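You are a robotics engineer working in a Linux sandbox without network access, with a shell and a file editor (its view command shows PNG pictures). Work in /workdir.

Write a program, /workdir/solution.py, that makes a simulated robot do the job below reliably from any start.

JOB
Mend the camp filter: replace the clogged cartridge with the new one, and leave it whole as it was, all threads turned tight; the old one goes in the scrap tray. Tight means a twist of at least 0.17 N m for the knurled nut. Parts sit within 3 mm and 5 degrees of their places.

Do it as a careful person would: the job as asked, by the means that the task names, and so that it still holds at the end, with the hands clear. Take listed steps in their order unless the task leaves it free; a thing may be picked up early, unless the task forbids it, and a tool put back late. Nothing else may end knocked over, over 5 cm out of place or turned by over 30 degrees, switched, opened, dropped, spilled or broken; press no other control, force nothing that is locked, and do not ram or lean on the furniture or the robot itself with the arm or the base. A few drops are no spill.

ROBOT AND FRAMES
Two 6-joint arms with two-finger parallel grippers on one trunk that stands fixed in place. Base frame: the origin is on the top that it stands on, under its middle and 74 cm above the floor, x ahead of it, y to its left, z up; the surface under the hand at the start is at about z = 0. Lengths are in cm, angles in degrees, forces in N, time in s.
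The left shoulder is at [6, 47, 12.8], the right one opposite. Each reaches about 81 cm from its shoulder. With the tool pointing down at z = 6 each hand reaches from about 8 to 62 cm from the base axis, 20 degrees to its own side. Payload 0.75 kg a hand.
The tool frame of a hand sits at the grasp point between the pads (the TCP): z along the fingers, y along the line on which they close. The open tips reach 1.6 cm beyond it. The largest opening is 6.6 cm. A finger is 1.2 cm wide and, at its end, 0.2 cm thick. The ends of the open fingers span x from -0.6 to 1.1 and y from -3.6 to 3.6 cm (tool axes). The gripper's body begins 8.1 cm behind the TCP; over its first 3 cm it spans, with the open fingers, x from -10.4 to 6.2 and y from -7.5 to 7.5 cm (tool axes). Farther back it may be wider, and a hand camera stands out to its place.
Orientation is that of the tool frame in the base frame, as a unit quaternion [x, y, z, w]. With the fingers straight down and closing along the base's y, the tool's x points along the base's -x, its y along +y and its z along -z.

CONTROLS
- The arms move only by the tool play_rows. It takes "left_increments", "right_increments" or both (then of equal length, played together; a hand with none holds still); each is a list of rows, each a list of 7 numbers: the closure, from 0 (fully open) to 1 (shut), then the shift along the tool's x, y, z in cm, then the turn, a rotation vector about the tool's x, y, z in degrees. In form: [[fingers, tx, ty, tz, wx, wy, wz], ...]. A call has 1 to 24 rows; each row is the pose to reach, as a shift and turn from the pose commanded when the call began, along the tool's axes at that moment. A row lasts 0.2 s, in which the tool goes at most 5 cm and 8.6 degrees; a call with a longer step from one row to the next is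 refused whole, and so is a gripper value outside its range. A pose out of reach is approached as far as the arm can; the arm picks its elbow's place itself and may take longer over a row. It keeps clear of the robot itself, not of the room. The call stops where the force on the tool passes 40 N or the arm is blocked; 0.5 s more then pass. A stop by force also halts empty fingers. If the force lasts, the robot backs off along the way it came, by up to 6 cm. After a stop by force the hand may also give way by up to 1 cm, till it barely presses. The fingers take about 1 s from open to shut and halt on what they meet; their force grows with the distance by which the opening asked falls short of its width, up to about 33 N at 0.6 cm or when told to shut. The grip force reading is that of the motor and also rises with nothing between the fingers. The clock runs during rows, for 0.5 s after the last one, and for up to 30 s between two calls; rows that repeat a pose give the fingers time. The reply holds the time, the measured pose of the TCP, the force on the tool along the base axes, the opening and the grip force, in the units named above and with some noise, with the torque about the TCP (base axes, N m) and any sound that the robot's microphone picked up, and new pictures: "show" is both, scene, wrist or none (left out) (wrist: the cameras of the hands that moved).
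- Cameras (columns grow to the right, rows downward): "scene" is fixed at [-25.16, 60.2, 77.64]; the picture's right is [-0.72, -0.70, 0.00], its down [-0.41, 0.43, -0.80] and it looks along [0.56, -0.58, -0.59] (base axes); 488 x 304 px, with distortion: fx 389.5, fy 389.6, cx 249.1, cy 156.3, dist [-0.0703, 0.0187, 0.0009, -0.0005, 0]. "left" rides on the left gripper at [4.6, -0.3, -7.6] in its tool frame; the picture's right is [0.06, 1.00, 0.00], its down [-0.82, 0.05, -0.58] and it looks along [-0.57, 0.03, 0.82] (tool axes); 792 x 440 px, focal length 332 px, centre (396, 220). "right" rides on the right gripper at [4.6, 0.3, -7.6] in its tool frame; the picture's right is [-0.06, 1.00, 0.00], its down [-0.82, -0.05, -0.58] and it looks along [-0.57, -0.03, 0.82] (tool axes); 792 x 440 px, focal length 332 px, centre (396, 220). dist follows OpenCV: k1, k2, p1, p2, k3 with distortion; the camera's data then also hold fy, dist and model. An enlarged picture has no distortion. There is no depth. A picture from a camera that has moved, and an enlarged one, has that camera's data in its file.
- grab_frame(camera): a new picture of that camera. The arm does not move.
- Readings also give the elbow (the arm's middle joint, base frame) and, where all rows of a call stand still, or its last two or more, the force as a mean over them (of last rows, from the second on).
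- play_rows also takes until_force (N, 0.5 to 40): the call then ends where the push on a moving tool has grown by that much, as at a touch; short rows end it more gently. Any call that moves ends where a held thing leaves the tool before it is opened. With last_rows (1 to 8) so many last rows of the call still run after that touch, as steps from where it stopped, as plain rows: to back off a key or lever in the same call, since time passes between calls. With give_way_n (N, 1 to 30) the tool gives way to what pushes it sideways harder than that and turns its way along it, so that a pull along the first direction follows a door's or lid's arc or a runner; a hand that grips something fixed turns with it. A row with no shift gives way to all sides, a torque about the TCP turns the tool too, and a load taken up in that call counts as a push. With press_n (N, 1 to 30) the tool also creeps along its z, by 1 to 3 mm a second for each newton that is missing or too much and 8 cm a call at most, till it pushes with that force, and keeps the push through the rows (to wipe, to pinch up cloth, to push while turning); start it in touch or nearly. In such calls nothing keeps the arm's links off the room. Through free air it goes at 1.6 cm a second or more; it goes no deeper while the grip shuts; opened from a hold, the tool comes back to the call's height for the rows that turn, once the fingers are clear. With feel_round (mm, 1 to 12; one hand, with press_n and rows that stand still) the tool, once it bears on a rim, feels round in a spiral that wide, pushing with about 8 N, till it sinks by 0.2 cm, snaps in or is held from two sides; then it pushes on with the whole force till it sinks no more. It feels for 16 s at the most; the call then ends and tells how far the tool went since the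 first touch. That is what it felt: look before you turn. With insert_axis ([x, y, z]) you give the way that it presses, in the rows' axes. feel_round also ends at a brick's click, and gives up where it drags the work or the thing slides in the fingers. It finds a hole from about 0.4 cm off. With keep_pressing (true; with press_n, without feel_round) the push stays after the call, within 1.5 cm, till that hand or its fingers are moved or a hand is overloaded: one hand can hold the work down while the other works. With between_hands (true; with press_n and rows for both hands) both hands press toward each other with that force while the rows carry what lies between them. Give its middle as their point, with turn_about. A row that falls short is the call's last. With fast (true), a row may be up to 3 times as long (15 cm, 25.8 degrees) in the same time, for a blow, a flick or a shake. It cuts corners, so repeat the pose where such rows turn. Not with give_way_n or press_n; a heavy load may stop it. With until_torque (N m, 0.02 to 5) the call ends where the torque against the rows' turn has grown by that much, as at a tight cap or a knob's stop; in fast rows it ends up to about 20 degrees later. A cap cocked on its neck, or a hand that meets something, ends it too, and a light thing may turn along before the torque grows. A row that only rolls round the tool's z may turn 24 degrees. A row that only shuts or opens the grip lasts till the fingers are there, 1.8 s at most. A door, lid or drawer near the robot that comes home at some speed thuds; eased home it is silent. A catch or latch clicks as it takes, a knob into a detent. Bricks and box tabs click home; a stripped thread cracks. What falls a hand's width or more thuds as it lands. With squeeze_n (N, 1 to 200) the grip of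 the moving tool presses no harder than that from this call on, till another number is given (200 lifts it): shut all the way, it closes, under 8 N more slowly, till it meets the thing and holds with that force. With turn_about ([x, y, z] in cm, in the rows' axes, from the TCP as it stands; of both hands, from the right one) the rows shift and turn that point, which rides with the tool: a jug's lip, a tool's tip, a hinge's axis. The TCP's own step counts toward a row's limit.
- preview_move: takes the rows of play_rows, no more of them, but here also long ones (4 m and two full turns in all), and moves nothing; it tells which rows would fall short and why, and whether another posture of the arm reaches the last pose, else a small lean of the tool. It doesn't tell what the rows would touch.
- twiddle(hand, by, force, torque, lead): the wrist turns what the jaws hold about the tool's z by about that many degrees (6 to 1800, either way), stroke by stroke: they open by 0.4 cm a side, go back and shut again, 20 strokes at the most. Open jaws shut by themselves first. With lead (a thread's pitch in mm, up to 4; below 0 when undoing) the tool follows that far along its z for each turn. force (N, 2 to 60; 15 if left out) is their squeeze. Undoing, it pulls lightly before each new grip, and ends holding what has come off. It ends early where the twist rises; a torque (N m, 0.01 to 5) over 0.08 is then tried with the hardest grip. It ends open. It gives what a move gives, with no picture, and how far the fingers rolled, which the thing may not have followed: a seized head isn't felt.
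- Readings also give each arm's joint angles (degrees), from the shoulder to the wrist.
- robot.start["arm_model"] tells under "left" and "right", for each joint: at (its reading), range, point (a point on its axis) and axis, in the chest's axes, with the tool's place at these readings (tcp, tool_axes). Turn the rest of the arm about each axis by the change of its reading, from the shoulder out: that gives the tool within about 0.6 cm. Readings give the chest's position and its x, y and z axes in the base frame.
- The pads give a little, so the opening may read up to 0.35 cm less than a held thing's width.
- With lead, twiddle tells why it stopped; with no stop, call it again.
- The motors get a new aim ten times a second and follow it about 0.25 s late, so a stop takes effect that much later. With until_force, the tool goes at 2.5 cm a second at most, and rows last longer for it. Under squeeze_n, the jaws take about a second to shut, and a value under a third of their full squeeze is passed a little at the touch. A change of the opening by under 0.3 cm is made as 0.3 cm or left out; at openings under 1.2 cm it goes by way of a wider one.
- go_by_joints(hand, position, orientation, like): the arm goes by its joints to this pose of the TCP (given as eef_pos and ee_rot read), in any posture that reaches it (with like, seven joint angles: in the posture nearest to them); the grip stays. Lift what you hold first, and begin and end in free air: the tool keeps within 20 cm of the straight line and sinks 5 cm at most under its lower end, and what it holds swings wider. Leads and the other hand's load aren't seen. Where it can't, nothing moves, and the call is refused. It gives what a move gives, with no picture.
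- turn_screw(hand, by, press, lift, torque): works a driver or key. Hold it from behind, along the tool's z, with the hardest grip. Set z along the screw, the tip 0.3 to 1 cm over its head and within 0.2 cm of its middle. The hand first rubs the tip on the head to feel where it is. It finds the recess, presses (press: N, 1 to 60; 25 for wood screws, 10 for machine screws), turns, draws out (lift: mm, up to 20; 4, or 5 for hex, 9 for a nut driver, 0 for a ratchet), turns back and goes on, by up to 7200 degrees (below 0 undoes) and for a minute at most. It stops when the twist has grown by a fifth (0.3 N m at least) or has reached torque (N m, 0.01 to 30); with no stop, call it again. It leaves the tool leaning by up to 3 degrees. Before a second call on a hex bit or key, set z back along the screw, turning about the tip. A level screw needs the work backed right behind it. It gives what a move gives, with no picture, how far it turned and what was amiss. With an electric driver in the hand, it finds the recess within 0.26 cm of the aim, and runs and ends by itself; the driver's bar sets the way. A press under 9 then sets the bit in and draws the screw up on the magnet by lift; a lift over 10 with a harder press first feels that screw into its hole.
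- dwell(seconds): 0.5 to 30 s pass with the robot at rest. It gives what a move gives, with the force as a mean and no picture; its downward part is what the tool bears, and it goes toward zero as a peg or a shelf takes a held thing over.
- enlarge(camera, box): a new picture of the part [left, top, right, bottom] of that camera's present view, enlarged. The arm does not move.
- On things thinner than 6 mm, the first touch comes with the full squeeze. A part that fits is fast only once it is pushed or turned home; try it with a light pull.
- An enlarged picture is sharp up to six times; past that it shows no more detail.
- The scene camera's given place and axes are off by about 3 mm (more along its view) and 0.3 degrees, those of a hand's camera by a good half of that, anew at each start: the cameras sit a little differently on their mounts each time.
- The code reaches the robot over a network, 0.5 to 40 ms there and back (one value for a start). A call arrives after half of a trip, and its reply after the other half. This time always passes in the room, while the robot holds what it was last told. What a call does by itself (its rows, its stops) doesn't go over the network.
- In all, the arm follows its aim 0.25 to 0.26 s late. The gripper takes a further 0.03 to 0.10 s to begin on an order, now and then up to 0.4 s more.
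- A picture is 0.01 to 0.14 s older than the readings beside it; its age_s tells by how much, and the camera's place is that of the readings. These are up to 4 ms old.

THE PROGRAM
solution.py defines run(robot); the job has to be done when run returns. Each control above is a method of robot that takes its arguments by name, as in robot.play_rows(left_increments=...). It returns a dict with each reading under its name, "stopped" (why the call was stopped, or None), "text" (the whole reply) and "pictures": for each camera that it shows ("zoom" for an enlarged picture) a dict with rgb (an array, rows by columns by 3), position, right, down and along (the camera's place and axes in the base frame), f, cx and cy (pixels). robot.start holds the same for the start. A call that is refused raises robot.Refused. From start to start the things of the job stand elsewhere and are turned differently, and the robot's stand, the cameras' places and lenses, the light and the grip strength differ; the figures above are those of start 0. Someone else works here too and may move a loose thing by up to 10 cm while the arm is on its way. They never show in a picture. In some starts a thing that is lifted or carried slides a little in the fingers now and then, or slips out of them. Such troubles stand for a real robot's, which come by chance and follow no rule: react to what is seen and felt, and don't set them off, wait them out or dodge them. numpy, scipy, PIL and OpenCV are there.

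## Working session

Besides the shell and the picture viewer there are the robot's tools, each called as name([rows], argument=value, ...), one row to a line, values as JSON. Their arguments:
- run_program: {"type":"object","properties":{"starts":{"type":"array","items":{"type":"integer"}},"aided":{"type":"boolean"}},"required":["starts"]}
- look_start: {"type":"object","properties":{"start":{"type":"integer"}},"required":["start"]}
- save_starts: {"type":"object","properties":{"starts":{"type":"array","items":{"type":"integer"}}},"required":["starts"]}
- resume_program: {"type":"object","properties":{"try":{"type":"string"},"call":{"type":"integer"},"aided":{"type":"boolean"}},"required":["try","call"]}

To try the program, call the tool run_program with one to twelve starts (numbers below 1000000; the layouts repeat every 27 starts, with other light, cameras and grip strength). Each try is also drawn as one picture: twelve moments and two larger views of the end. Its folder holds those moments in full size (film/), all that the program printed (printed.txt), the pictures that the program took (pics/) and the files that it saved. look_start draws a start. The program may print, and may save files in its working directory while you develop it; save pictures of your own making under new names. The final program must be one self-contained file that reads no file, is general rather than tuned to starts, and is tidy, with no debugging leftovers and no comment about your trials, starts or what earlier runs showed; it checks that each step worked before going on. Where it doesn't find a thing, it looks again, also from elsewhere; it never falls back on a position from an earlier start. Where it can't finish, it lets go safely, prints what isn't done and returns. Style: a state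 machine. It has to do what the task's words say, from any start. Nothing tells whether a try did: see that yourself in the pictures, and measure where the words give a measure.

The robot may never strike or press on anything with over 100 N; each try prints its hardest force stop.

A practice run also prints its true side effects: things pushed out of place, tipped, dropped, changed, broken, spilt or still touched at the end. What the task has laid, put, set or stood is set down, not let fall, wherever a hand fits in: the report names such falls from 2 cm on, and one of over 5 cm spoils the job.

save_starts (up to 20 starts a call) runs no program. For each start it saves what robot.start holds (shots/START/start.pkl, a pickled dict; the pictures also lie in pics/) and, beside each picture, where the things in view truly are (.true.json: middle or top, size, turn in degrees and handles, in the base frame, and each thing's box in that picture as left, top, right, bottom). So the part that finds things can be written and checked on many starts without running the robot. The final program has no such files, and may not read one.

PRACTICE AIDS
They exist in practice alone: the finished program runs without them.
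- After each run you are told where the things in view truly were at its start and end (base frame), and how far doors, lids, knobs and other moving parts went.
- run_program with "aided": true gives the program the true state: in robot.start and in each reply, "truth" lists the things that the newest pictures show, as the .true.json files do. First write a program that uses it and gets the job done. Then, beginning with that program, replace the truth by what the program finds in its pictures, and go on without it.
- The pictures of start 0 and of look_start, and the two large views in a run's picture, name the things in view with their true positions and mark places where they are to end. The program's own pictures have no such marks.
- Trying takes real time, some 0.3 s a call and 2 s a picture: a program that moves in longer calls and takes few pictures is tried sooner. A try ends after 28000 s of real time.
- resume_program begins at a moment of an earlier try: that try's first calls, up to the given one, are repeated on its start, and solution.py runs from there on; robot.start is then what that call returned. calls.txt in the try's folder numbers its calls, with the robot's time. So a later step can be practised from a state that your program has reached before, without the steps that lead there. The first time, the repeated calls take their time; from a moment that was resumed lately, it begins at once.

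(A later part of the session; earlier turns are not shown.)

```bash
cd /workdir; cat src/d_room.py src/e_work.py
```

```text
# ---------------------------------------------------------------- free space over the table

CELLS = np.stack(np.meshgrid(np.arange(-10.0, 75), np.arange(-75.0, 75), [0.0], indexing="ij"), -1)[:, :, 0]
TALL = 26.9
TRUNK = circle(6.5, TALL)


def footprint(cloud, margin=0):
    mask = np.zeros(CELLS.shape[:2], np.uint8)
    hull = cv2.convexHull(np.round((cloud - CELLS[0, 0])[:, 1::-1]).astype(np.int32))
    cv2.fillConvexPoly(mask, hull, 1)
    return cv2.dilate(mask, np.ones((2 * margin + 1,) * 2, np.uint8)) > 0


def chart(views, known):
    """Heights over the table, apart from the known things: 0 where it was seen bare, tall where something hid it."""
    bare = hidden = np.zeros(CELLS.shape[:2], bool)
    for view in views:
        pixels = view.project(CELLS)
        shown = view.shows(pixels, view.cover(known, 6)) & (view.depth(CELLS) > 5)
        shown &= np.linalg.norm(CELLS - view.camera.p, axis=-1) < 2 * view.camera.p[2]
        table = is_table(np.mean([view.colours(pixels + shift) for shift in 1.5 * circle(1, 0, 6)[:, :2]], 0))
        bare, hidden = bare | (shown & table), hidden | (shown & ~table)
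    near_known = np.any([footprint(cloud, 3) for cloud in known], 0)
    block = np.ones((3, 3), np.uint8)
    bare = cv2.morphologyEx((bare | near_known).astype(np.uint8), cv2.MORPH_OPEN, block)
    bare = cv2.morphologyEx(bare, cv2.MORPH_CLOSE, block) > 0
    return np.where(bare, 0, np.where(hidden, TALL, 0.5))


class Room:
    """Tells how far points are, sideways, from anything that stands as high as they."""

    def __init__(self, heights, things):
        for cloud in things + [TRUNK]:
            heights = np.maximum(heights, footprint(cloud) * min(cloud[:, 2].max(), TALL))
        self.gaps = np.array([cv2.distanceTransform((heights <= z).astype(np.uint8), cv2.DIST_L2, 5) for z in range(28)])

    def gap(self, points):
        index = np.round(np.atleast_2d(points) - CELLS[0, 0] - 1.5 * UP).astype(int)
        x, y, z = np.clip(index, 0, [CELLS.shape[0] - 1, CELLS.shape[1] - 1, 27]).T
        return min(float(self.gaps[z, x, y].min()), 50) - 0.5

    def approach(self, arm, kind, point, yaws=None, leans=None):
        """The best way to hold a thing that stands at a point: (free space round the hand, yaw, lean)."""
        bearing, cloud = arm.bearing(point), hand_cloud(kind.opening)
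        best, best_score = (-np.inf, bearing, kind.lean), -np.inf
        for lean in leans or [kind.lean]:
            for yaw in yaws or bearing + np.array([0, 20, -20, 40, -40, 65, -65, 90, -90]):
                hand = upright(point, yaw) @ kind.grasp(lean)
                if arm.joints(hand.raised(3)) is not None and arm.joints(hand) is not None:
                    gap = min(self.gap(hand(cloud)), 3.5)
                    score = gap - 0.01 * abs(wrap(yaw - bearing)) - 0.02 * lean
                    if score > best_score:
                        best, best_score = (gap, yaw, lean), score
                    if gap == 3.5:
                        break
        return best


# ---------------------------------------------------------------- seeing and handling the things

FILTER, TABLE = "filter", "table"
STANDING = np.array([0.8, 0.8, 0.15, 0.05, 0.05, 6])
STROKE, PITCH, THREAD = 300, 0.1, 0.6
NUDGES = np.vstack([np.zeros((2, 3)), circle(0.16, 0, 4), circle(0.26, 0, 6)])


class Part:
    """A thing of the job. It is on the filter, on the table or in an arm's hand, and has its local pose there.

    seat: its place on the filter; gates: how high over that it meets what it has to go over;
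    hover: how far over a gate it is still free.
    """

    def __init__(self, name, kind, seat=(0, 0, 0), gates=(), hover=0.35, on=FILTER):
        self.name, self.kind, self.seat, self.gates, self.hover = name, kind, np.array(seat, float), gates, hover
        self.on, self.local = on, Pose(seat) if on == FILTER else None


class Bench:
    """The two arms, the things, and what can be done with them."""

    def __init__(self, robot):
        self.belief = Belief()
        self.arm, self.helper = Arm(robot, "right", self.belief), Arm(robot, "left", self.belief)
        self.old = Part("clogged cartridge", CARTRIDGE, (0, 0, 3.8), [1.4])
        self.new = Part("new cartridge", CARTRIDGE, (0, 0, 3.8), [1.4], on=TABLE)
        self.tray = Part("scrap tray", TRAY, on=TABLE)
        self.yoke = Part("yoke", YOKE, (0, 0, 17), [1.0], hover=1.05)
        self.stack = [Part("seal ring", RING, (0, 0, 10.8), [1.6]), Part("carbon block", TOPPED_BLOCK, (0, 0, 11.6), [0.8]),
                      Part("dome", DOME, (0, 0, 3), [12, 0.8]), self.yoke]
        self.nuts = [Part("near nut", NUT, (-ROD_OFFSET, 0, 18), [0.75]), Part("far nut", NUT, (ROD_OFFSET, 0, 18), [0.75])]
        self.parts = [self.tray, self.old, self.new] + self.stack + self.nuts
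        self.heights = np.zeros(CELLS.shape[:2])

    # where things are

    def frame(self, on):
        return self.belief.filter() if on == FILTER else Pose() if on == TABLE else on.pose()

    def pose(self, part):
        return self.frame(part.on) @ part.local

    def note(self, part, on, pose):
        part.on, part.local = on, self.frame(on).inverse() @ pose

    def cloud(self, part):
        return self.pose(part)(part.kind.body)

    def others(self, *but):
        return [part for part in self.parts if part not in but and part.local is not None]

    def held(self, arm):
        return next((part for part in self.parts if part.on is arm), None)

    def hang(self, arm):
        """How far the hand and its load reach under the TCP."""
        part = self.held(arm)
        return max(arm.pose().p[2] - self.cloud(part)[:, 2].min(), FINGERTIP) if part else FINGERTIP

    def clouds(self, *but):
        """All that stands on the table."""
        loose = [self.cloud(part) for part in self.others(*but) if part.on == TABLE]
        return loose + [self.belief.filter()(cloud) for cloud in (BASE.body, FRAME)]

    def room(self, *but, extra=()):
        return Room(self.heights, self.clouds(*but) + list(extra))

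    # looking

    def in_front(self, view, part):
        def depth(thing):
            return view.depth(self.pose(thing)(thing.kind.patch[1] * UP))
        return [self.cloud(other) for other in self.others(part) if depth(other) < depth(part) - 0.5]

    def sees_filter(self, arm, view, search=14):
        nuts = [nut for nut in self.nuts if nut.on == FILTER]
        upper = ROD_EDGES + [edge.shifted(nut.local.p) for nut in nuts for edge in NUT.edges]
        blockers = [self.cloud(part) for part in self.others(self.tray)]
        return arm.learn_from_filter(view, upper, blockers, search)

    def look_at_filter(self, arm):
        view = arm.look()
        if self.sees_filter(arm, view) is False:
            self.belief.filter_moved(1.5, 6)
            if not self.sees_filter(arm, view, search=60):
                raise Trouble("the filter is not where it was")
        return view

    def sees(self, view, part, spread=STANDING, search=16):
        """Refine a thing's pose from a picture, if it is there."""
        spread = np.multiply(spread, [1, 1, 1, 1, 1, 0.01 if part.kind.is_round else 1])
        rims = [self.belief.filter()(rim) for rim in BASE_RIMS if part.kind.patch[0] is is_blue]
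        sight = locate(view, part.kind.edges, self.pose(part), spread, self.in_front(view, part) + rims, search)
        if sight.sure:
            self.note(part, part.on, sight.pose)
        return sight.sure

    def spot(self, views, part):
        """Search these pictures for a thing that stands somewhere on the table."""
        kind, sights = part.kind, []
        colour, z, area = kind.patch
        for view in views:
            blockers = self.clouds(part)
            for guess, size, _ in view.patches(colour, z, blockers):
                if 0.45 * area < size < 2.2 * area:
                    spread = [1, 1, 0.15, 0.05, 0.05, 0.05 if kind.is_round else 8]
                    sights.append(locate(view, kind.edges, guess, spread, search=14))
        sights = [sight for sight in sights if sight.sure and sight.share > 0.6]
        if sights:
            self.note(part, TABLE, max(sights, key=lambda sight: sight.share * sight.matched ** 0.25).pose)
        return bool(sights)

    def lookouts(self, arm, point=None):
        """Poses from which to look for a thing: first those round the point, then all over the arm's side."""
        if point is not None:
            bearing, distance = arm.bearing(point), arm.distance(point)
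            for aside, back in ((0, 5), (0, 15), (15, 10), (-15, 10)):
                near = np.clip(distance - back, 22, 46)
                yield arm.out(bearing + aside, near, 24, np.clip(2 * (distance - back - near), -10, 30))
        inward = -np.sign(arm.shoulder[1])
        for bearing, lean in ((0, -8), (0, 20), (35, 20), (35, -8), (68, -8), (68, 24)):
            yield arm.out(inward * bearing, 23 + 0.2 * lean, 30, lean)

    def find(self, arm, part):
        """Look for a thing on the table, from one place after the other."""
        point = None if part.local is None else self.pose(part).p
        for lookout in self.lookouts(arm, point):
            arm.travel(lookout, self.hang(arm))
            view = arm.look()
            if part.local is not None and self.sees(view, part) or self.spot([view], part):
                return
        raise Trouble(f"the {part.name} is nowhere to be seen")

    def inspect(self, arm, part, view):
        """Measure how a part lies in the fingers."""
        before = part.local
        if not (self.sees(view, part, [0.4, 0.4, 0.4, 3, 3, 3]) or self.sees(view, part, [1, 0.4, 1, 4, 12, 4], 45)):
            raise Trouble(f"the {part.name} is not seen in the hand")
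        if angle_between(before.axis, part.local.axis) < np.clip(20 / part.kind.height, 1.5, 4):
            part.local = before
            self.sees(view, part, [0.4, 0.4, 0.4, 0.03, 0.03, 3])

    # taking and putting

    def work_yaw(self, part):
        """The hand's yaw on the filter: along the yoke for that, else such that it stays clear of the rods."""
        pose = self.belief.filter()
        aside = 35 * np.sign(wrap(self.arm.bearing(pose.p) - pose.yaw))
        return pose.yaw + aside * part.kind.is_round

    def close_on(self, arm, part, yaw, lean=None):
        """Come down on a part, looking on the way, and shut the fingers on it."""
        kind = part.kind

        def grasp():
            pose = self.pose(part)
            return upright(pose.p, yaw if kind.is_round else yaw + wrap(pose.yaw - yaw, 180)) @ kind.grasp(lean)

        arm.open(kind.opening)
        arm.travel(grasp().raised(kind.clear + 0.5))
        for first in (True, False):
            view = self.look_at_filter(arm) if part.on == FILTER else arm.look()
            if not self.sees(view, part):
                raise Trouble(f"the {part.name} is not under the hand")
            if first and kind.opening < kind.width + 1:
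                arm.settle(grasp().raised(kind.clear), FINGERTIP * UP)
            arm.move(grasp(), speed=0.6)
        arm.settle(grasp(), within=0.15)
        arm.shut(kind.squeeze)
        if not -0.5 < arm.width - kind.width < 0.25:
            raise Trouble(f"the fingers did not close well on the {part.name}")
        return grasp() @ kind.grasp(lean).inverse()

    def take(self, arm, part, leans=None):
        """Pick a part up from the filter or the table."""
        if part.on == FILTER:
            yaw, lean, guided = self.work_yaw(part), None, part.gates[0] + part.hover + 0.2
        else:
            self.find(arm, part)
            pose, guided = self.pose(part), 1.0
            yaws = None if part.kind.is_round else [pose.yaw, pose.yaw + 180]
            gap, yaw, lean = self.room(part).approach(arm, part.kind, pose.p, yaws, leans)
            if gap < 0:
                raise Trouble(f"there is no room for the hand at the {part.name}")
        was_on_filter = part.on == FILTER
        self.note(part, arm, self.close_on(arm, part, yaw, lean))
        arm.move(arm.pose().raised(guided), speed=0.3 + 0.05 * guided)
        if was_on_filter:
            self.belief.filter_moved(0.05, 0.2)
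        self.inspect(arm, part, arm.look())
        arm.rise(self.hang(arm))

    def touch_down(self, arm):
        """Lower the hand till its load bears on something."""
        if arm.sinks(2.5):
            raise Trouble("nothing was felt under the load")

    def let_go(self, arm, part, on):
        pose = self.pose(part)
        arm.open(part.kind.opening)
        self.note(part, on, upright(pose.p, pose.yaw))
        arm.move(arm.pose().raised(part.kind.clear + 0.3), speed=0.6)

    def set_down(self, arm, part, point, yaw):
        """Stand a held part on the table or in the tray, and see that it stays there."""
        def goal():
            return upright(point, yaw) @ part.local.inverse()

        arm.travel(goal().raised(3.5), self.hang(arm))
        self.inspect(arm, part, arm.look())
        arm.move(goal().raised(0.3), speed=0.8)
        self.touch_down(arm)
        self.let_go(arm, part, TABLE)
        part.local.p[2] = point[2]
        if not self.sees(arm.look(), part):
            raise Trouble(f"the {part.name} did not stay where it was put")

    def free_spot(self, arm, part, extra=()):
        """A place to put a part down, roomy and not far from the filter: (point, yaw)."""
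        room, kind, middle = self.room(part, extra=extra), part.kind, self.belief.filter().p
        spots = [flat(arm.out(bearing, distance, 0).p) for bearing in range(-80, 81, 4) for distance in range(26, 45, 2)]

        def merit(point):
            outline = upright(point, arm.bearing(point))(kind.body) * [1, 1, 0]
            return min(room.gap(outline), 7 + 0.4 * kind.height) - 0.06 * span(point - middle)

        for point in sorted(spots, key=merit, reverse=True)[:60]:
            yaws = None if kind.is_round else [arm.bearing(point)]
            gap, yaw, _ = room.approach(arm, kind, point, yaws)
            if gap > 2.5 and room.gap(np.linspace(point, middle, 12) + 23 * UP) > 5:
                return point, yaw
        raise Trouble(f"there is no room to put the {part.name} down")

    def park(self, arm, part, extra=()):
        self.set_down(arm, part, *self.free_spot(arm, part, extra))

    def seat(self, part, yaw):
        """Where a part is to sit; the small ones go on the spigot of the one below, wherever that has settled."""
        point = part.seat.copy()
        if part in self.stack[:-2]:
            below = self.stack[1] if part.kind is STRAINER else self.new
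            point[:2] = np.clip(below.local.p[:2], -0.15, 0.15)
        return upright(self.belief.filter()(point), yaw if part.kind.is_round else self.belief.filter().yaw)

    def line_up(self, part, yaw, gate, nudge):
        """Hold a part just over what it has to go on to, so that a dip of the arm takes it there."""
        arm = self.arm

        def goal():
            return self.seat(part, yaw).shifted(gate * UP + nudge) @ part.local.inverse()

        arm.move(goal().raised(part.hover + 0.3), speed=1)
        self.inspect(arm, part, self.look_at_filter(arm))
        arm.follow([arm.reach(goal()) - arm.dip(part.hover)])
        arm.settle(goal(), part.local.p, arm.dip(part.hover), within=0.07)

    def hold_over(self, part, yaw):
        arm = self.arm
        arm.rise(self.hang(arm))
        self.inspect(arm, part, arm.look())
        arm.travel(self.seat(part, yaw).raised(part.gates[0] + part.hover + 1.6) @ part.local.inverse(), self.hang(arm))
        self.inspect(arm, part, self.look_at_filter(arm))

    def fit(self, part):
        """Put a held part in its place on the filter."""
        arm, yaw = self.arm, self.work_yaw(part)
        self.hold_over(part, yaw)
        for gate in part.gates:
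            for nudge in NUDGES:
                self.line_up(part, yaw, gate, nudge)
                if arm.sinks(self.pose(part).p[2] - part.seat[2] - gate + 0.4):
                    break
                arm.nod(-part.hover - 0.3)
                self.belief.filter_moved(0.05, 0.2)
            else:
                raise Trouble(f"the {part.name} would not go on")
        left = self.pose(part).p[2] - part.seat[2]
        if left > 0.4:
            arm.move(arm.pose().raised(0.2 - left), speed=0.4)
        self.touch_down(arm)
        self.belief.filter_moved(0.05, 0.2)
        self.inspect(arm, part, self.look_at_filter(arm))
        if not self.sits(part):
            raise Trouble(f"the {part.name} did not go all the way down")
        self.let_go(arm, part, FILTER)
        if not self.sees(self.look_at_filter(arm), part) or not self.sits(part):
            raise Trouble(f"the {part.name} does not sit right")

    def sits(self, part):
        pose = self.belief.filter().inverse() @ self.pose(part)
        return span(pose.p - part.seat) < 0.45 and abs(pose.p[2] - part.seat[2]) < 0.5

    # the nuts

    def nut_grasp(self, nut, roll):
        point = self.pose(nut).p
        return upright(point, self.arm.bearing(point) - roll) @ NUT.grasp()

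    def come_to_nut(self, nut, roll):
        arm = self.arm
        arm.open(NUT.opening)
        arm.travel(self.nut_grasp(nut, 0).raised(2.2))
        self.look_at_filter(arm)
        arm.move(self.nut_grasp(nut, 0), speed=0.6)
        for angle in (0, -roll, -roll / 2.5, roll / 2.5):
            arm.roll(angle - arm.q[5])
            self.look_at_filter(arm)

    def grip_nut(self, nut, roll, squeeze):
        """Roll the open hand, centre it on the nut and shut it."""
        arm = self.arm
        arm.roll(roll - arm.q[5])
        self.look_at_filter(arm)
        goal = self.nut_grasp(nut, roll)
        arm.settle(goal)
        arm.shut(squeeze)
        if not -0.5 < arm.width - NUT.width < 0.25:
            raise Trouble(f"the fingers did not close well on the {nut.name}")

    def turn_nut(self, nut, by, speed=22):
        before = self.arm.q[5]
        stopped = self.arm.roll(by, speed)
        rise = nut.local.p[2] - nut.seat[2] - PITCH * (self.arm.q[5] - before) / 360
        nut.local.p[2] = nut.seat[2] + np.clip(rise, 0, THREAD)
        if stopped:
            raise Trouble(f"turning the {nut.name} was stopped: {stopped}")

    def release_nut(self):
        self.arm.relax()
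        self.arm.open(NUT.opening)
        self.belief.filter_moved(0.08, 0.4)

    def comes_off(self):
        """A light pull on the nut in the fingers."""
        return self.arm.nod(-0.5) < -0.22

    def unscrew(self, nut):
        arm = self.arm
        self.come_to_nut(nut, STROKE / 2)
        for _ in range(14):
            at_end = nut.local.p[2] > nut.seat[2] + THREAD - 0.03
            self.grip_nut(nut, STROKE / 2, NUT.squeeze)
            self.turn_nut(nut, -STROKE)
            if at_end and self.comes_off():
                nut.on, nut.local = arm, NUT.grasp().inverse()
                arm.move(arm.pose().raised(1), speed=0.4)
                arm.rise(self.hang(arm))
                self.belief.filter_moved(0.08, 0.4)
                return self.inspect(arm, nut, arm.look())
            self.release_nut()
        raise Trouble(f"the {nut.name} does not come off")

    def start_nut(self, nut):
        """Set a held nut on its rod and turn it till the thread holds."""
        arm = self.arm
        yaw = arm.bearing(self.seat(nut, 0).p) + STROKE / 2
        self.hold_over(nut, yaw)
        for nudge in NUDGES:
            self.line_up(nut, yaw, nut.gates[0], 0.7 * nudge)
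            arm.nod(nut.hover + 0.4)
            if arm.roll(STROKE + 15):
                raise Trouble(f"turning the {nut.name} was stopped")
            self.belief.filter_moved(0.08, 0.4)
            arm.relax()
            if not self.comes_off():
                nut.on, nut.local = FILTER, Pose(nut.seat + (THREAD - 0.06) * UP)
                return self.release_nut()
            arm.nod(-0.6)
            arm.roll(-STROKE - 15)
        raise Trouble(f"the {nut.name} does not take the thread")

    def tighten(self, nut, twist):
        """Turn a nut on, in ever smaller steps, till the wrist feels this twist."""
        arm = self.arm
        for _ in range(14):
            far = nut.local.p[2] - nut.seat[2] > 1.8 * PITCH
            self.grip_nut(nut, -STROKE / 2, NUT.squeeze if far else 200)
            reached = False
            while not reached and arm.q[5] < STROKE / 2 - 10:
                self.turn_nut(nut, STROKE if far else 20 if arm.twist < 0.13 else 5)
                reached = arm.twist >= twist
            self.release_nut()
            if reached:
                nut.local = Pose(nut.seat)
                return
        raise Trouble(f"the {nut.name} does not get tight")
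```

```bash
cd /workdir; cat src/f_job.py; cat dev/mk.sh dev/sub.py dev/lg.sh dev/x1.py
```

```text
# ---------------------------------------------------------------- the job, as a state machine

WORKING_REACH = 50.5
SNUG, TIGHT = 0.13, 0.32
HELPER_LEANS = [0, 15, 30, 42]


class Job(Bench):
    """Each state does one step and returns the next state."""

    def __init__(self, robot):
        super().__init__(robot)
        self.home = None
        self.done = set()
        self.setbacks = (Trouble, robot.Refused)
        self.interrupted, self.strays = None, []

    def survey(self):
        """Find the filter, calibrate both arms on it, and chart the table."""
        arms, views = (self.helper, self.arm), {}
        for arm in arms:
            arm.take_command()
            arm.open()
            arm.rest()
        for arm in arms:
            arm.gain, views[arm] = 1.0, []
            for lookout in self.lookouts(arm):
                arm.travel(lookout)
                views[arm].append(arm.look())
            arm.gain = table_gain([view.image for view in views[arm]])
            for view in views[arm]:
                view.image *= arm.gain
            arm.learn_from_fingers(views[arm][-1])
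            views[arm] += self.calibrate(arm, views[arm])
            arm.rest()
        for arm in arms:
            for view in views[arm]:
                view.camera = arm.camera(view.q)
        views = views[self.arm] + views[self.helper]
        for part in (self.tray, self.new):
            if not self.spot(views, part):
                raise Trouble(f"the {part.name} is nowhere to be seen")
        self.heights = chart(views, self.clouds())
        self.helper, self.arm = sorted(arms, key=lambda arm: arm.distance(self.pose(self.tray).p))
        pose = self.belief.filter()
        bearing = self.arm.bearing(pose.p)
        self.home = upright(pose.p, bearing + wrap(pose.yaw - bearing, 180))
        self.belief.filter_moved(0, 0, to=self.home)
        return self.make_room

    def base_patch(self, views):
        colour, z, area = BASE.patch
        patches = [patch for view in views for patch in view.patches(colour, z) if 0.35 * area < patch[1] < 1.6 * area]
        if not patches:
            raise Trouble("the filter is nowhere to be seen")
        return min(patches, key=lambda patch: abs(patch[1] - area))[0]

    def calibrate(self, arm, overview):
        """Look at the filter from several sides."""
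        point = self.base_patch(overview).p if self.home is None else self.belief.filter().p
        bearing, distance, views, fixes = arm.bearing(point), arm.distance(point), [], 0
        for back, z, aside, lean in ((15, 29, 0, 0), (11, 25, 35, 8), (11, 25, -35, 8), (20, 23, 0, 20)):
            lookout = arm.out(bearing, min(distance - back, 47), z)
            lean += 1.5 * max(distance - back - 47, 0)
            arm.travel(Pose(lookout.p, pointing_down(bearing + aside, lean)))
            views.append(arm.look())
            arm.learn_from_fingers(views[-1])
            if self.home is None:
                self.home = self.base_patch(views)
                self.belief.filter_moved(3, 6, to=self.home)
            fixes += bool(self.sees_filter(arm, views[-1], search=60 if fixes < 2 else 20))
        if fixes < 3:
            self.home = None
            raise Trouble("the filter could not be measured")
        return views

    def work_place(self):
        """The nearest place along the filter's length at which the upright hand reaches both nuts."""
        for shift in np.arange(0, 25, 0.5):
            place = self.home @ Pose([-shift, 0, 0])
            if self.arm.distance(place([ROD_OFFSET, 0, 0])) <= WORKING_REACH:
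                return place
        raise Trouble("the filter cannot be brought within reach")

    def make_room(self):
        """Move the new cartridge aside if it stands where the filter has to go."""
        arm, new = self.arm, self.new
        ends, clouds = (self.home, self.work_place()), [BASE.body, FRAME]
        if span(ends[1].p - ends[0].p) >= 1:
            clouds.append(PULLING.shifted([-4, 0, 0])(hand_cloud(FULL_OPENING)))
        track = [np.vstack([end(cloud) for end in ends]) for cloud in clouds]
        room, point = self.room(new, extra=track), self.pose(new).p
        if new.on is arm or room.gap(point) < 6.5 or room.approach(arm, CARTRIDGE, point)[0] < 2.5:
            if new.on is not arm:
                self.take(arm, new)
            self.park(arm, new, track)
        return self.draw_near

    def slide(self, place):
        """Move the filter along its length, low down so that it does not tip.

        It is drawn by its hose barb, or pushed with both fingertips.
        """
        arm = self.arm
        for _ in range(4):
            way = self.belief.filter().inverse()(place.p)[0]
            if abs(way) < 1:
                return
            hold = PULLING if way < 0 else PUSHING
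            self.view_filter()
            arm.open(3.5 if way < 0 else FULL_OPENING)
            arm.travel(self.belief.filter() @ hold.shifted([-4, 0, 5]))
            self.look_at_filter(arm)
            arm.move(self.belief.filter() @ hold.shifted([-1.5, 0, 0.5]), speed=1)
            self.look_at_filter(arm)
            arm.move(self.belief.filter() @ hold, speed=0.4)
            if way < 0:
                arm.settle(self.belief.filter() @ hold)
                arm.shut(BARB.squeeze)
                if abs(arm.width - BARB.width) > 0.5:
                    raise Trouble("the fingers did not close well on the filter's barb")
            arm.move(place @ hold.shifted([0.5 * np.sign(way), 0, 0]), speed=0.6)
            self.belief.filter_moved(0.5 + 0.05 * abs(way), 1 + 0.4 * abs(way), to=arm.pose() @ hold.inverse())
            arm.relax()
            arm.open(3.5 if way < 0 else FULL_OPENING)
            arm.move(place @ hold.shifted([-4, 0, 2]), speed=1)
            self.view_filter()
        raise Trouble("the filter does not slide to where it should")

    def view_filter(self):
        point = self.belief.filter().p
        self.arm.travel(self.arm.out(self.arm.bearing(point), min(self.arm.distance(point) - 16, 47), 26, 5))
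        return self.look_at_filter(self.arm)

    def draw_near(self):
        self.slide(self.work_place())
        return self.take_apart

    def take_apart(self):
        """Take off the topmost part and park it."""
        part = next((part for part in self.nuts + self.stack[::-1] if part.on != TABLE), None)
        if part is None:
            return self.take_out_old
        if part.on == FILTER:
            self.unscrew(part) if part in self.nuts else self.take(self.arm, part)
        self.park(self.arm, part)
        return self.take_apart

    def tray_leans(self, room):
        point = flat(self.pose(self.tray).p) + TRAY_FLOOR * UP
        return [lean for lean in HELPER_LEANS if room.approach(self.helper, CARTRIDGE, point, leans=[lean])[0] > 0]

    def relay_spot(self):
        """A place on the table that both arms reach: (point, yaw of the working hand)."""
        room, options = self.room(self.old, self.tray), []
        leans = self.tray_leans(room)
        for point in CELLS[::2, ::2].reshape(-1, 3):
            if leans and self.arm.distance(point) < 57 and self.helper.distance(point) < 68 and room.gap(point) > 4.5:
                gap, yaw, _ = room.approach(self.arm, CARTRIDGE, point)
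                other_gap, _, lean = room.approach(self.helper, CARTRIDGE, point, leans=leans) if gap > 1 else (0, 0, 0)
                if other_gap > 1:
                    reach = max(self.arm.distance(point), self.helper.distance(point), 50)
                    options.append((gap + other_gap + 0.4 * min(room.gap(point), 8) - 0.04 * lean - 0.1 * reach, point, yaw))
        if not options:
            raise Trouble("there is no place where both arms reach")
        return max(options, key=lambda option: option[0])[1:]

    def take_out_old(self):
        """Stand the clogged cartridge where the other arm can get it."""
        if self.old.on == FILTER:
            self.take(self.arm, self.old)
        if self.old.on is self.arm:
            self.set_down(self.arm, self.old, *self.relay_spot())
        self.arm.rest()
        return self.scrap_old

    def scrap_old(self):
        helper, old = self.helper, self.old
        if old.on is not helper:
            self.find(helper, self.tray)
            self.take(helper, old, self.tray_leans(self.room(old, self.tray)))
        self.find(helper, self.tray)
        point = flat(self.pose(self.tray).p) + TRAY_FLOOR * UP
        lean = angle_between(old.local.axis, -UP)
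        self.set_down(helper, old, point, self.room(old, self.tray).approach(helper, CARTRIDGE, point, leans=[lean])[1])
        self.done.add("scrapped")
        helper.rest()
        return self.put_together

    def put_together(self):
        """Put the next part on."""
        part = next((part for part in [self.new] + self.stack if part.on != FILTER or not self.sits(part)), None)
        if part is None:
            return self.start_nuts
        if part.on is not self.arm:
            self.take(self.arm, part)
        self.fit(part)
        return self.put_together

    def start_nuts(self):
        """Put the next nut on and run it down."""
        nut = next((nut for nut in self.nuts if nut not in self.done), None)
        if nut is None:
            return self.tighten_nuts
        if nut.on == TABLE:
            self.take(self.arm, nut)
        if nut.on == FILTER:
            self.come_to_nut(nut, -STROKE / 2)
        else:
            self.start_nut(nut)
        self.tighten(nut, SNUG)
        self.done.add(nut)
        return self.start_nuts

    def tighten_nuts(self):
        for nut in self.nuts[::-1] + self.nuts[1:]:
            self.come_to_nut(nut, -STROKE / 2)
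            self.tighten(nut, TIGHT)
        self.done.add("tight")
        return self.put_back

    def put_back(self):
        self.slide(self.home)
        self.arm.rest()
        return None

    def free_hand(self, arm):
        """After a setback: keep what is still held, let go of all else, and go up."""
        part = self.held(arm)
        arm.relax()
        if part and abs(arm.width - part.kind.width) > 0.7:
            self.note(part, TABLE, upright(flat(self.pose(part).p)))
            self.strays.append(part)
        if not self.held(arm):
            arm.open(max(arm.width + 1.2, 3.5))
        arm.move(arm.pose().raised(1), speed=0.4)
        arm.rise(self.hang(arm))

    def recover(self):
        """Get both hands free, see how things stand, and go back to the step that failed."""
        for arm in (self.helper, self.arm):
            self.free_hand(arm)
        if self.interrupted == self.survey:
            return self.survey
        self.helper.rest() if not self.held(self.helper) else None
        self.belief.filter_moved(0.3, 1.5)
        self.view_filter()
        while self.strays:
            self.find(self.arm, self.strays[-1])
            self.strays.pop()
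        return self.interrupted

    def give_up(self):
        for arm in (self.helper, self.arm):
            try:
                self.free_hand(arm)
                if self.held(arm):
                    self.park(arm, self.held(arm))
                arm.rest()
            except self.setbacks:
                pass
        print("Not done")

    def run(self, state=None):
        state, setbacks = state or self.survey, 0
        while state:
            try:
                state = self.step(state)
            except self.setbacks as trouble:
                print(f"Setback: {trouble}")
                setbacks += 1
                if state != self.recover:
                    self.interrupted = state
                state = self.recover if setbacks < 5 else self.give_up

    def step(self, state):
        return state()


def run(robot):
    Job(robot).run()
#!/bin/sh
# usage: mk.sh final | mk.sh "python lines"
cd /workdir; cat src/a_geom.py src/b_vision.py src/b2_models.py src/c_arm.py src/d_room.py src/e_work.py src/f_job.py > solution.py
if [ "$1" != final ]; then cat dev/dbg2.py >> solution.py; printf "%b\n" "$1" >> solution.py; fi
python3 -m py_compile solution.py && python3 -c "import os;os.chdir('/tmp');exec(open('/workdir/solution.py').read())"
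def sub(f,a,b):
    f='/workdir/'+f; s=open(f).read(); assert s.count(a)==1,(f,a,s.count(a)); open(f,'w').write(s.replace(a,b))
def cut(f,a,b,new):
    f='/workdir/'+f; s=open(f).read(); assert s.count(a)==1,(f,a,s.count(a)); i=s.index(a); j=s.index(b,i) if b else len(s); open(f,'w').write(s[:i]+new+s[j:])
#!/bin/sh
# usage: lg.sh rundir [from] [to]
d=$(ls -d /workdir/runs/$1* | head -1)
sed -n "${2:-1},${3:-\$}p" $d/log.txt | grep -v "stops so far" | sed 's/ tilt 0 \[.*//; s/ tilt \[ *-\?0\.0\?[0-9]\? \+-\?0\.0\?[0-9]\? *\]//; s/  */ /g; s/ [0-9]*s\]/]/; s/\[ /[/g; s/ \]/]/g; s/ tilt 0 err/ err/' | cut -c1-150

def experiment(job):
    arm, nut = job.arm, job.nuts[0]
    nut.on, nut.local = arm, Pose([-0.1, 0.03, 1.92], NUT.grasp().inverse().R); arm.closure = 1.0
    arm.read(SPY[0].start); arm.take_command()
    yaw = arm.bearing(job.seat(nut, 0).p) + STROKE / 2
    job.hold_over(nut, yaw)
    for nudge in ([0,0,0],[0,-.1,0],[0,-.2,0],[0,.2,0],[.2,0,0],[-.2,0,0],[.1,-.1,0],[-.1,-.1,0],[0,-.3,0]):
        job.line_up(nut, yaw, nut.gates[0], np.array(nudge, float))
        arm.sinks(2); v = job.look_at_filter(arm); job.inspect(arm, nut, v)
        log('RESULT', nudge, 'nut-rod', job.pose(nut).p - job.seat(nut, 0).p, 'hand z %.2f' % arm.pose().p[2], 'true', [t['centre'] for t in SPY[0].truth['knurled nut']], SPY[0].truth.get('yoke bar', [{}])[0].get('centre'))
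        arm.nod(-0.8)
def run(robot):
    SPY[0] = Spy(robot); job, state = undump('/workdir/runs/027_start5/' + sorted(f for f in os.listdir('/workdir/runs/027_start5') if 'start_nuts' in f)[0]); JOB[0] = job; SPY[0].n = 679
    try: experiment(job)
    except Exception: log(traceback.format_exc())
```

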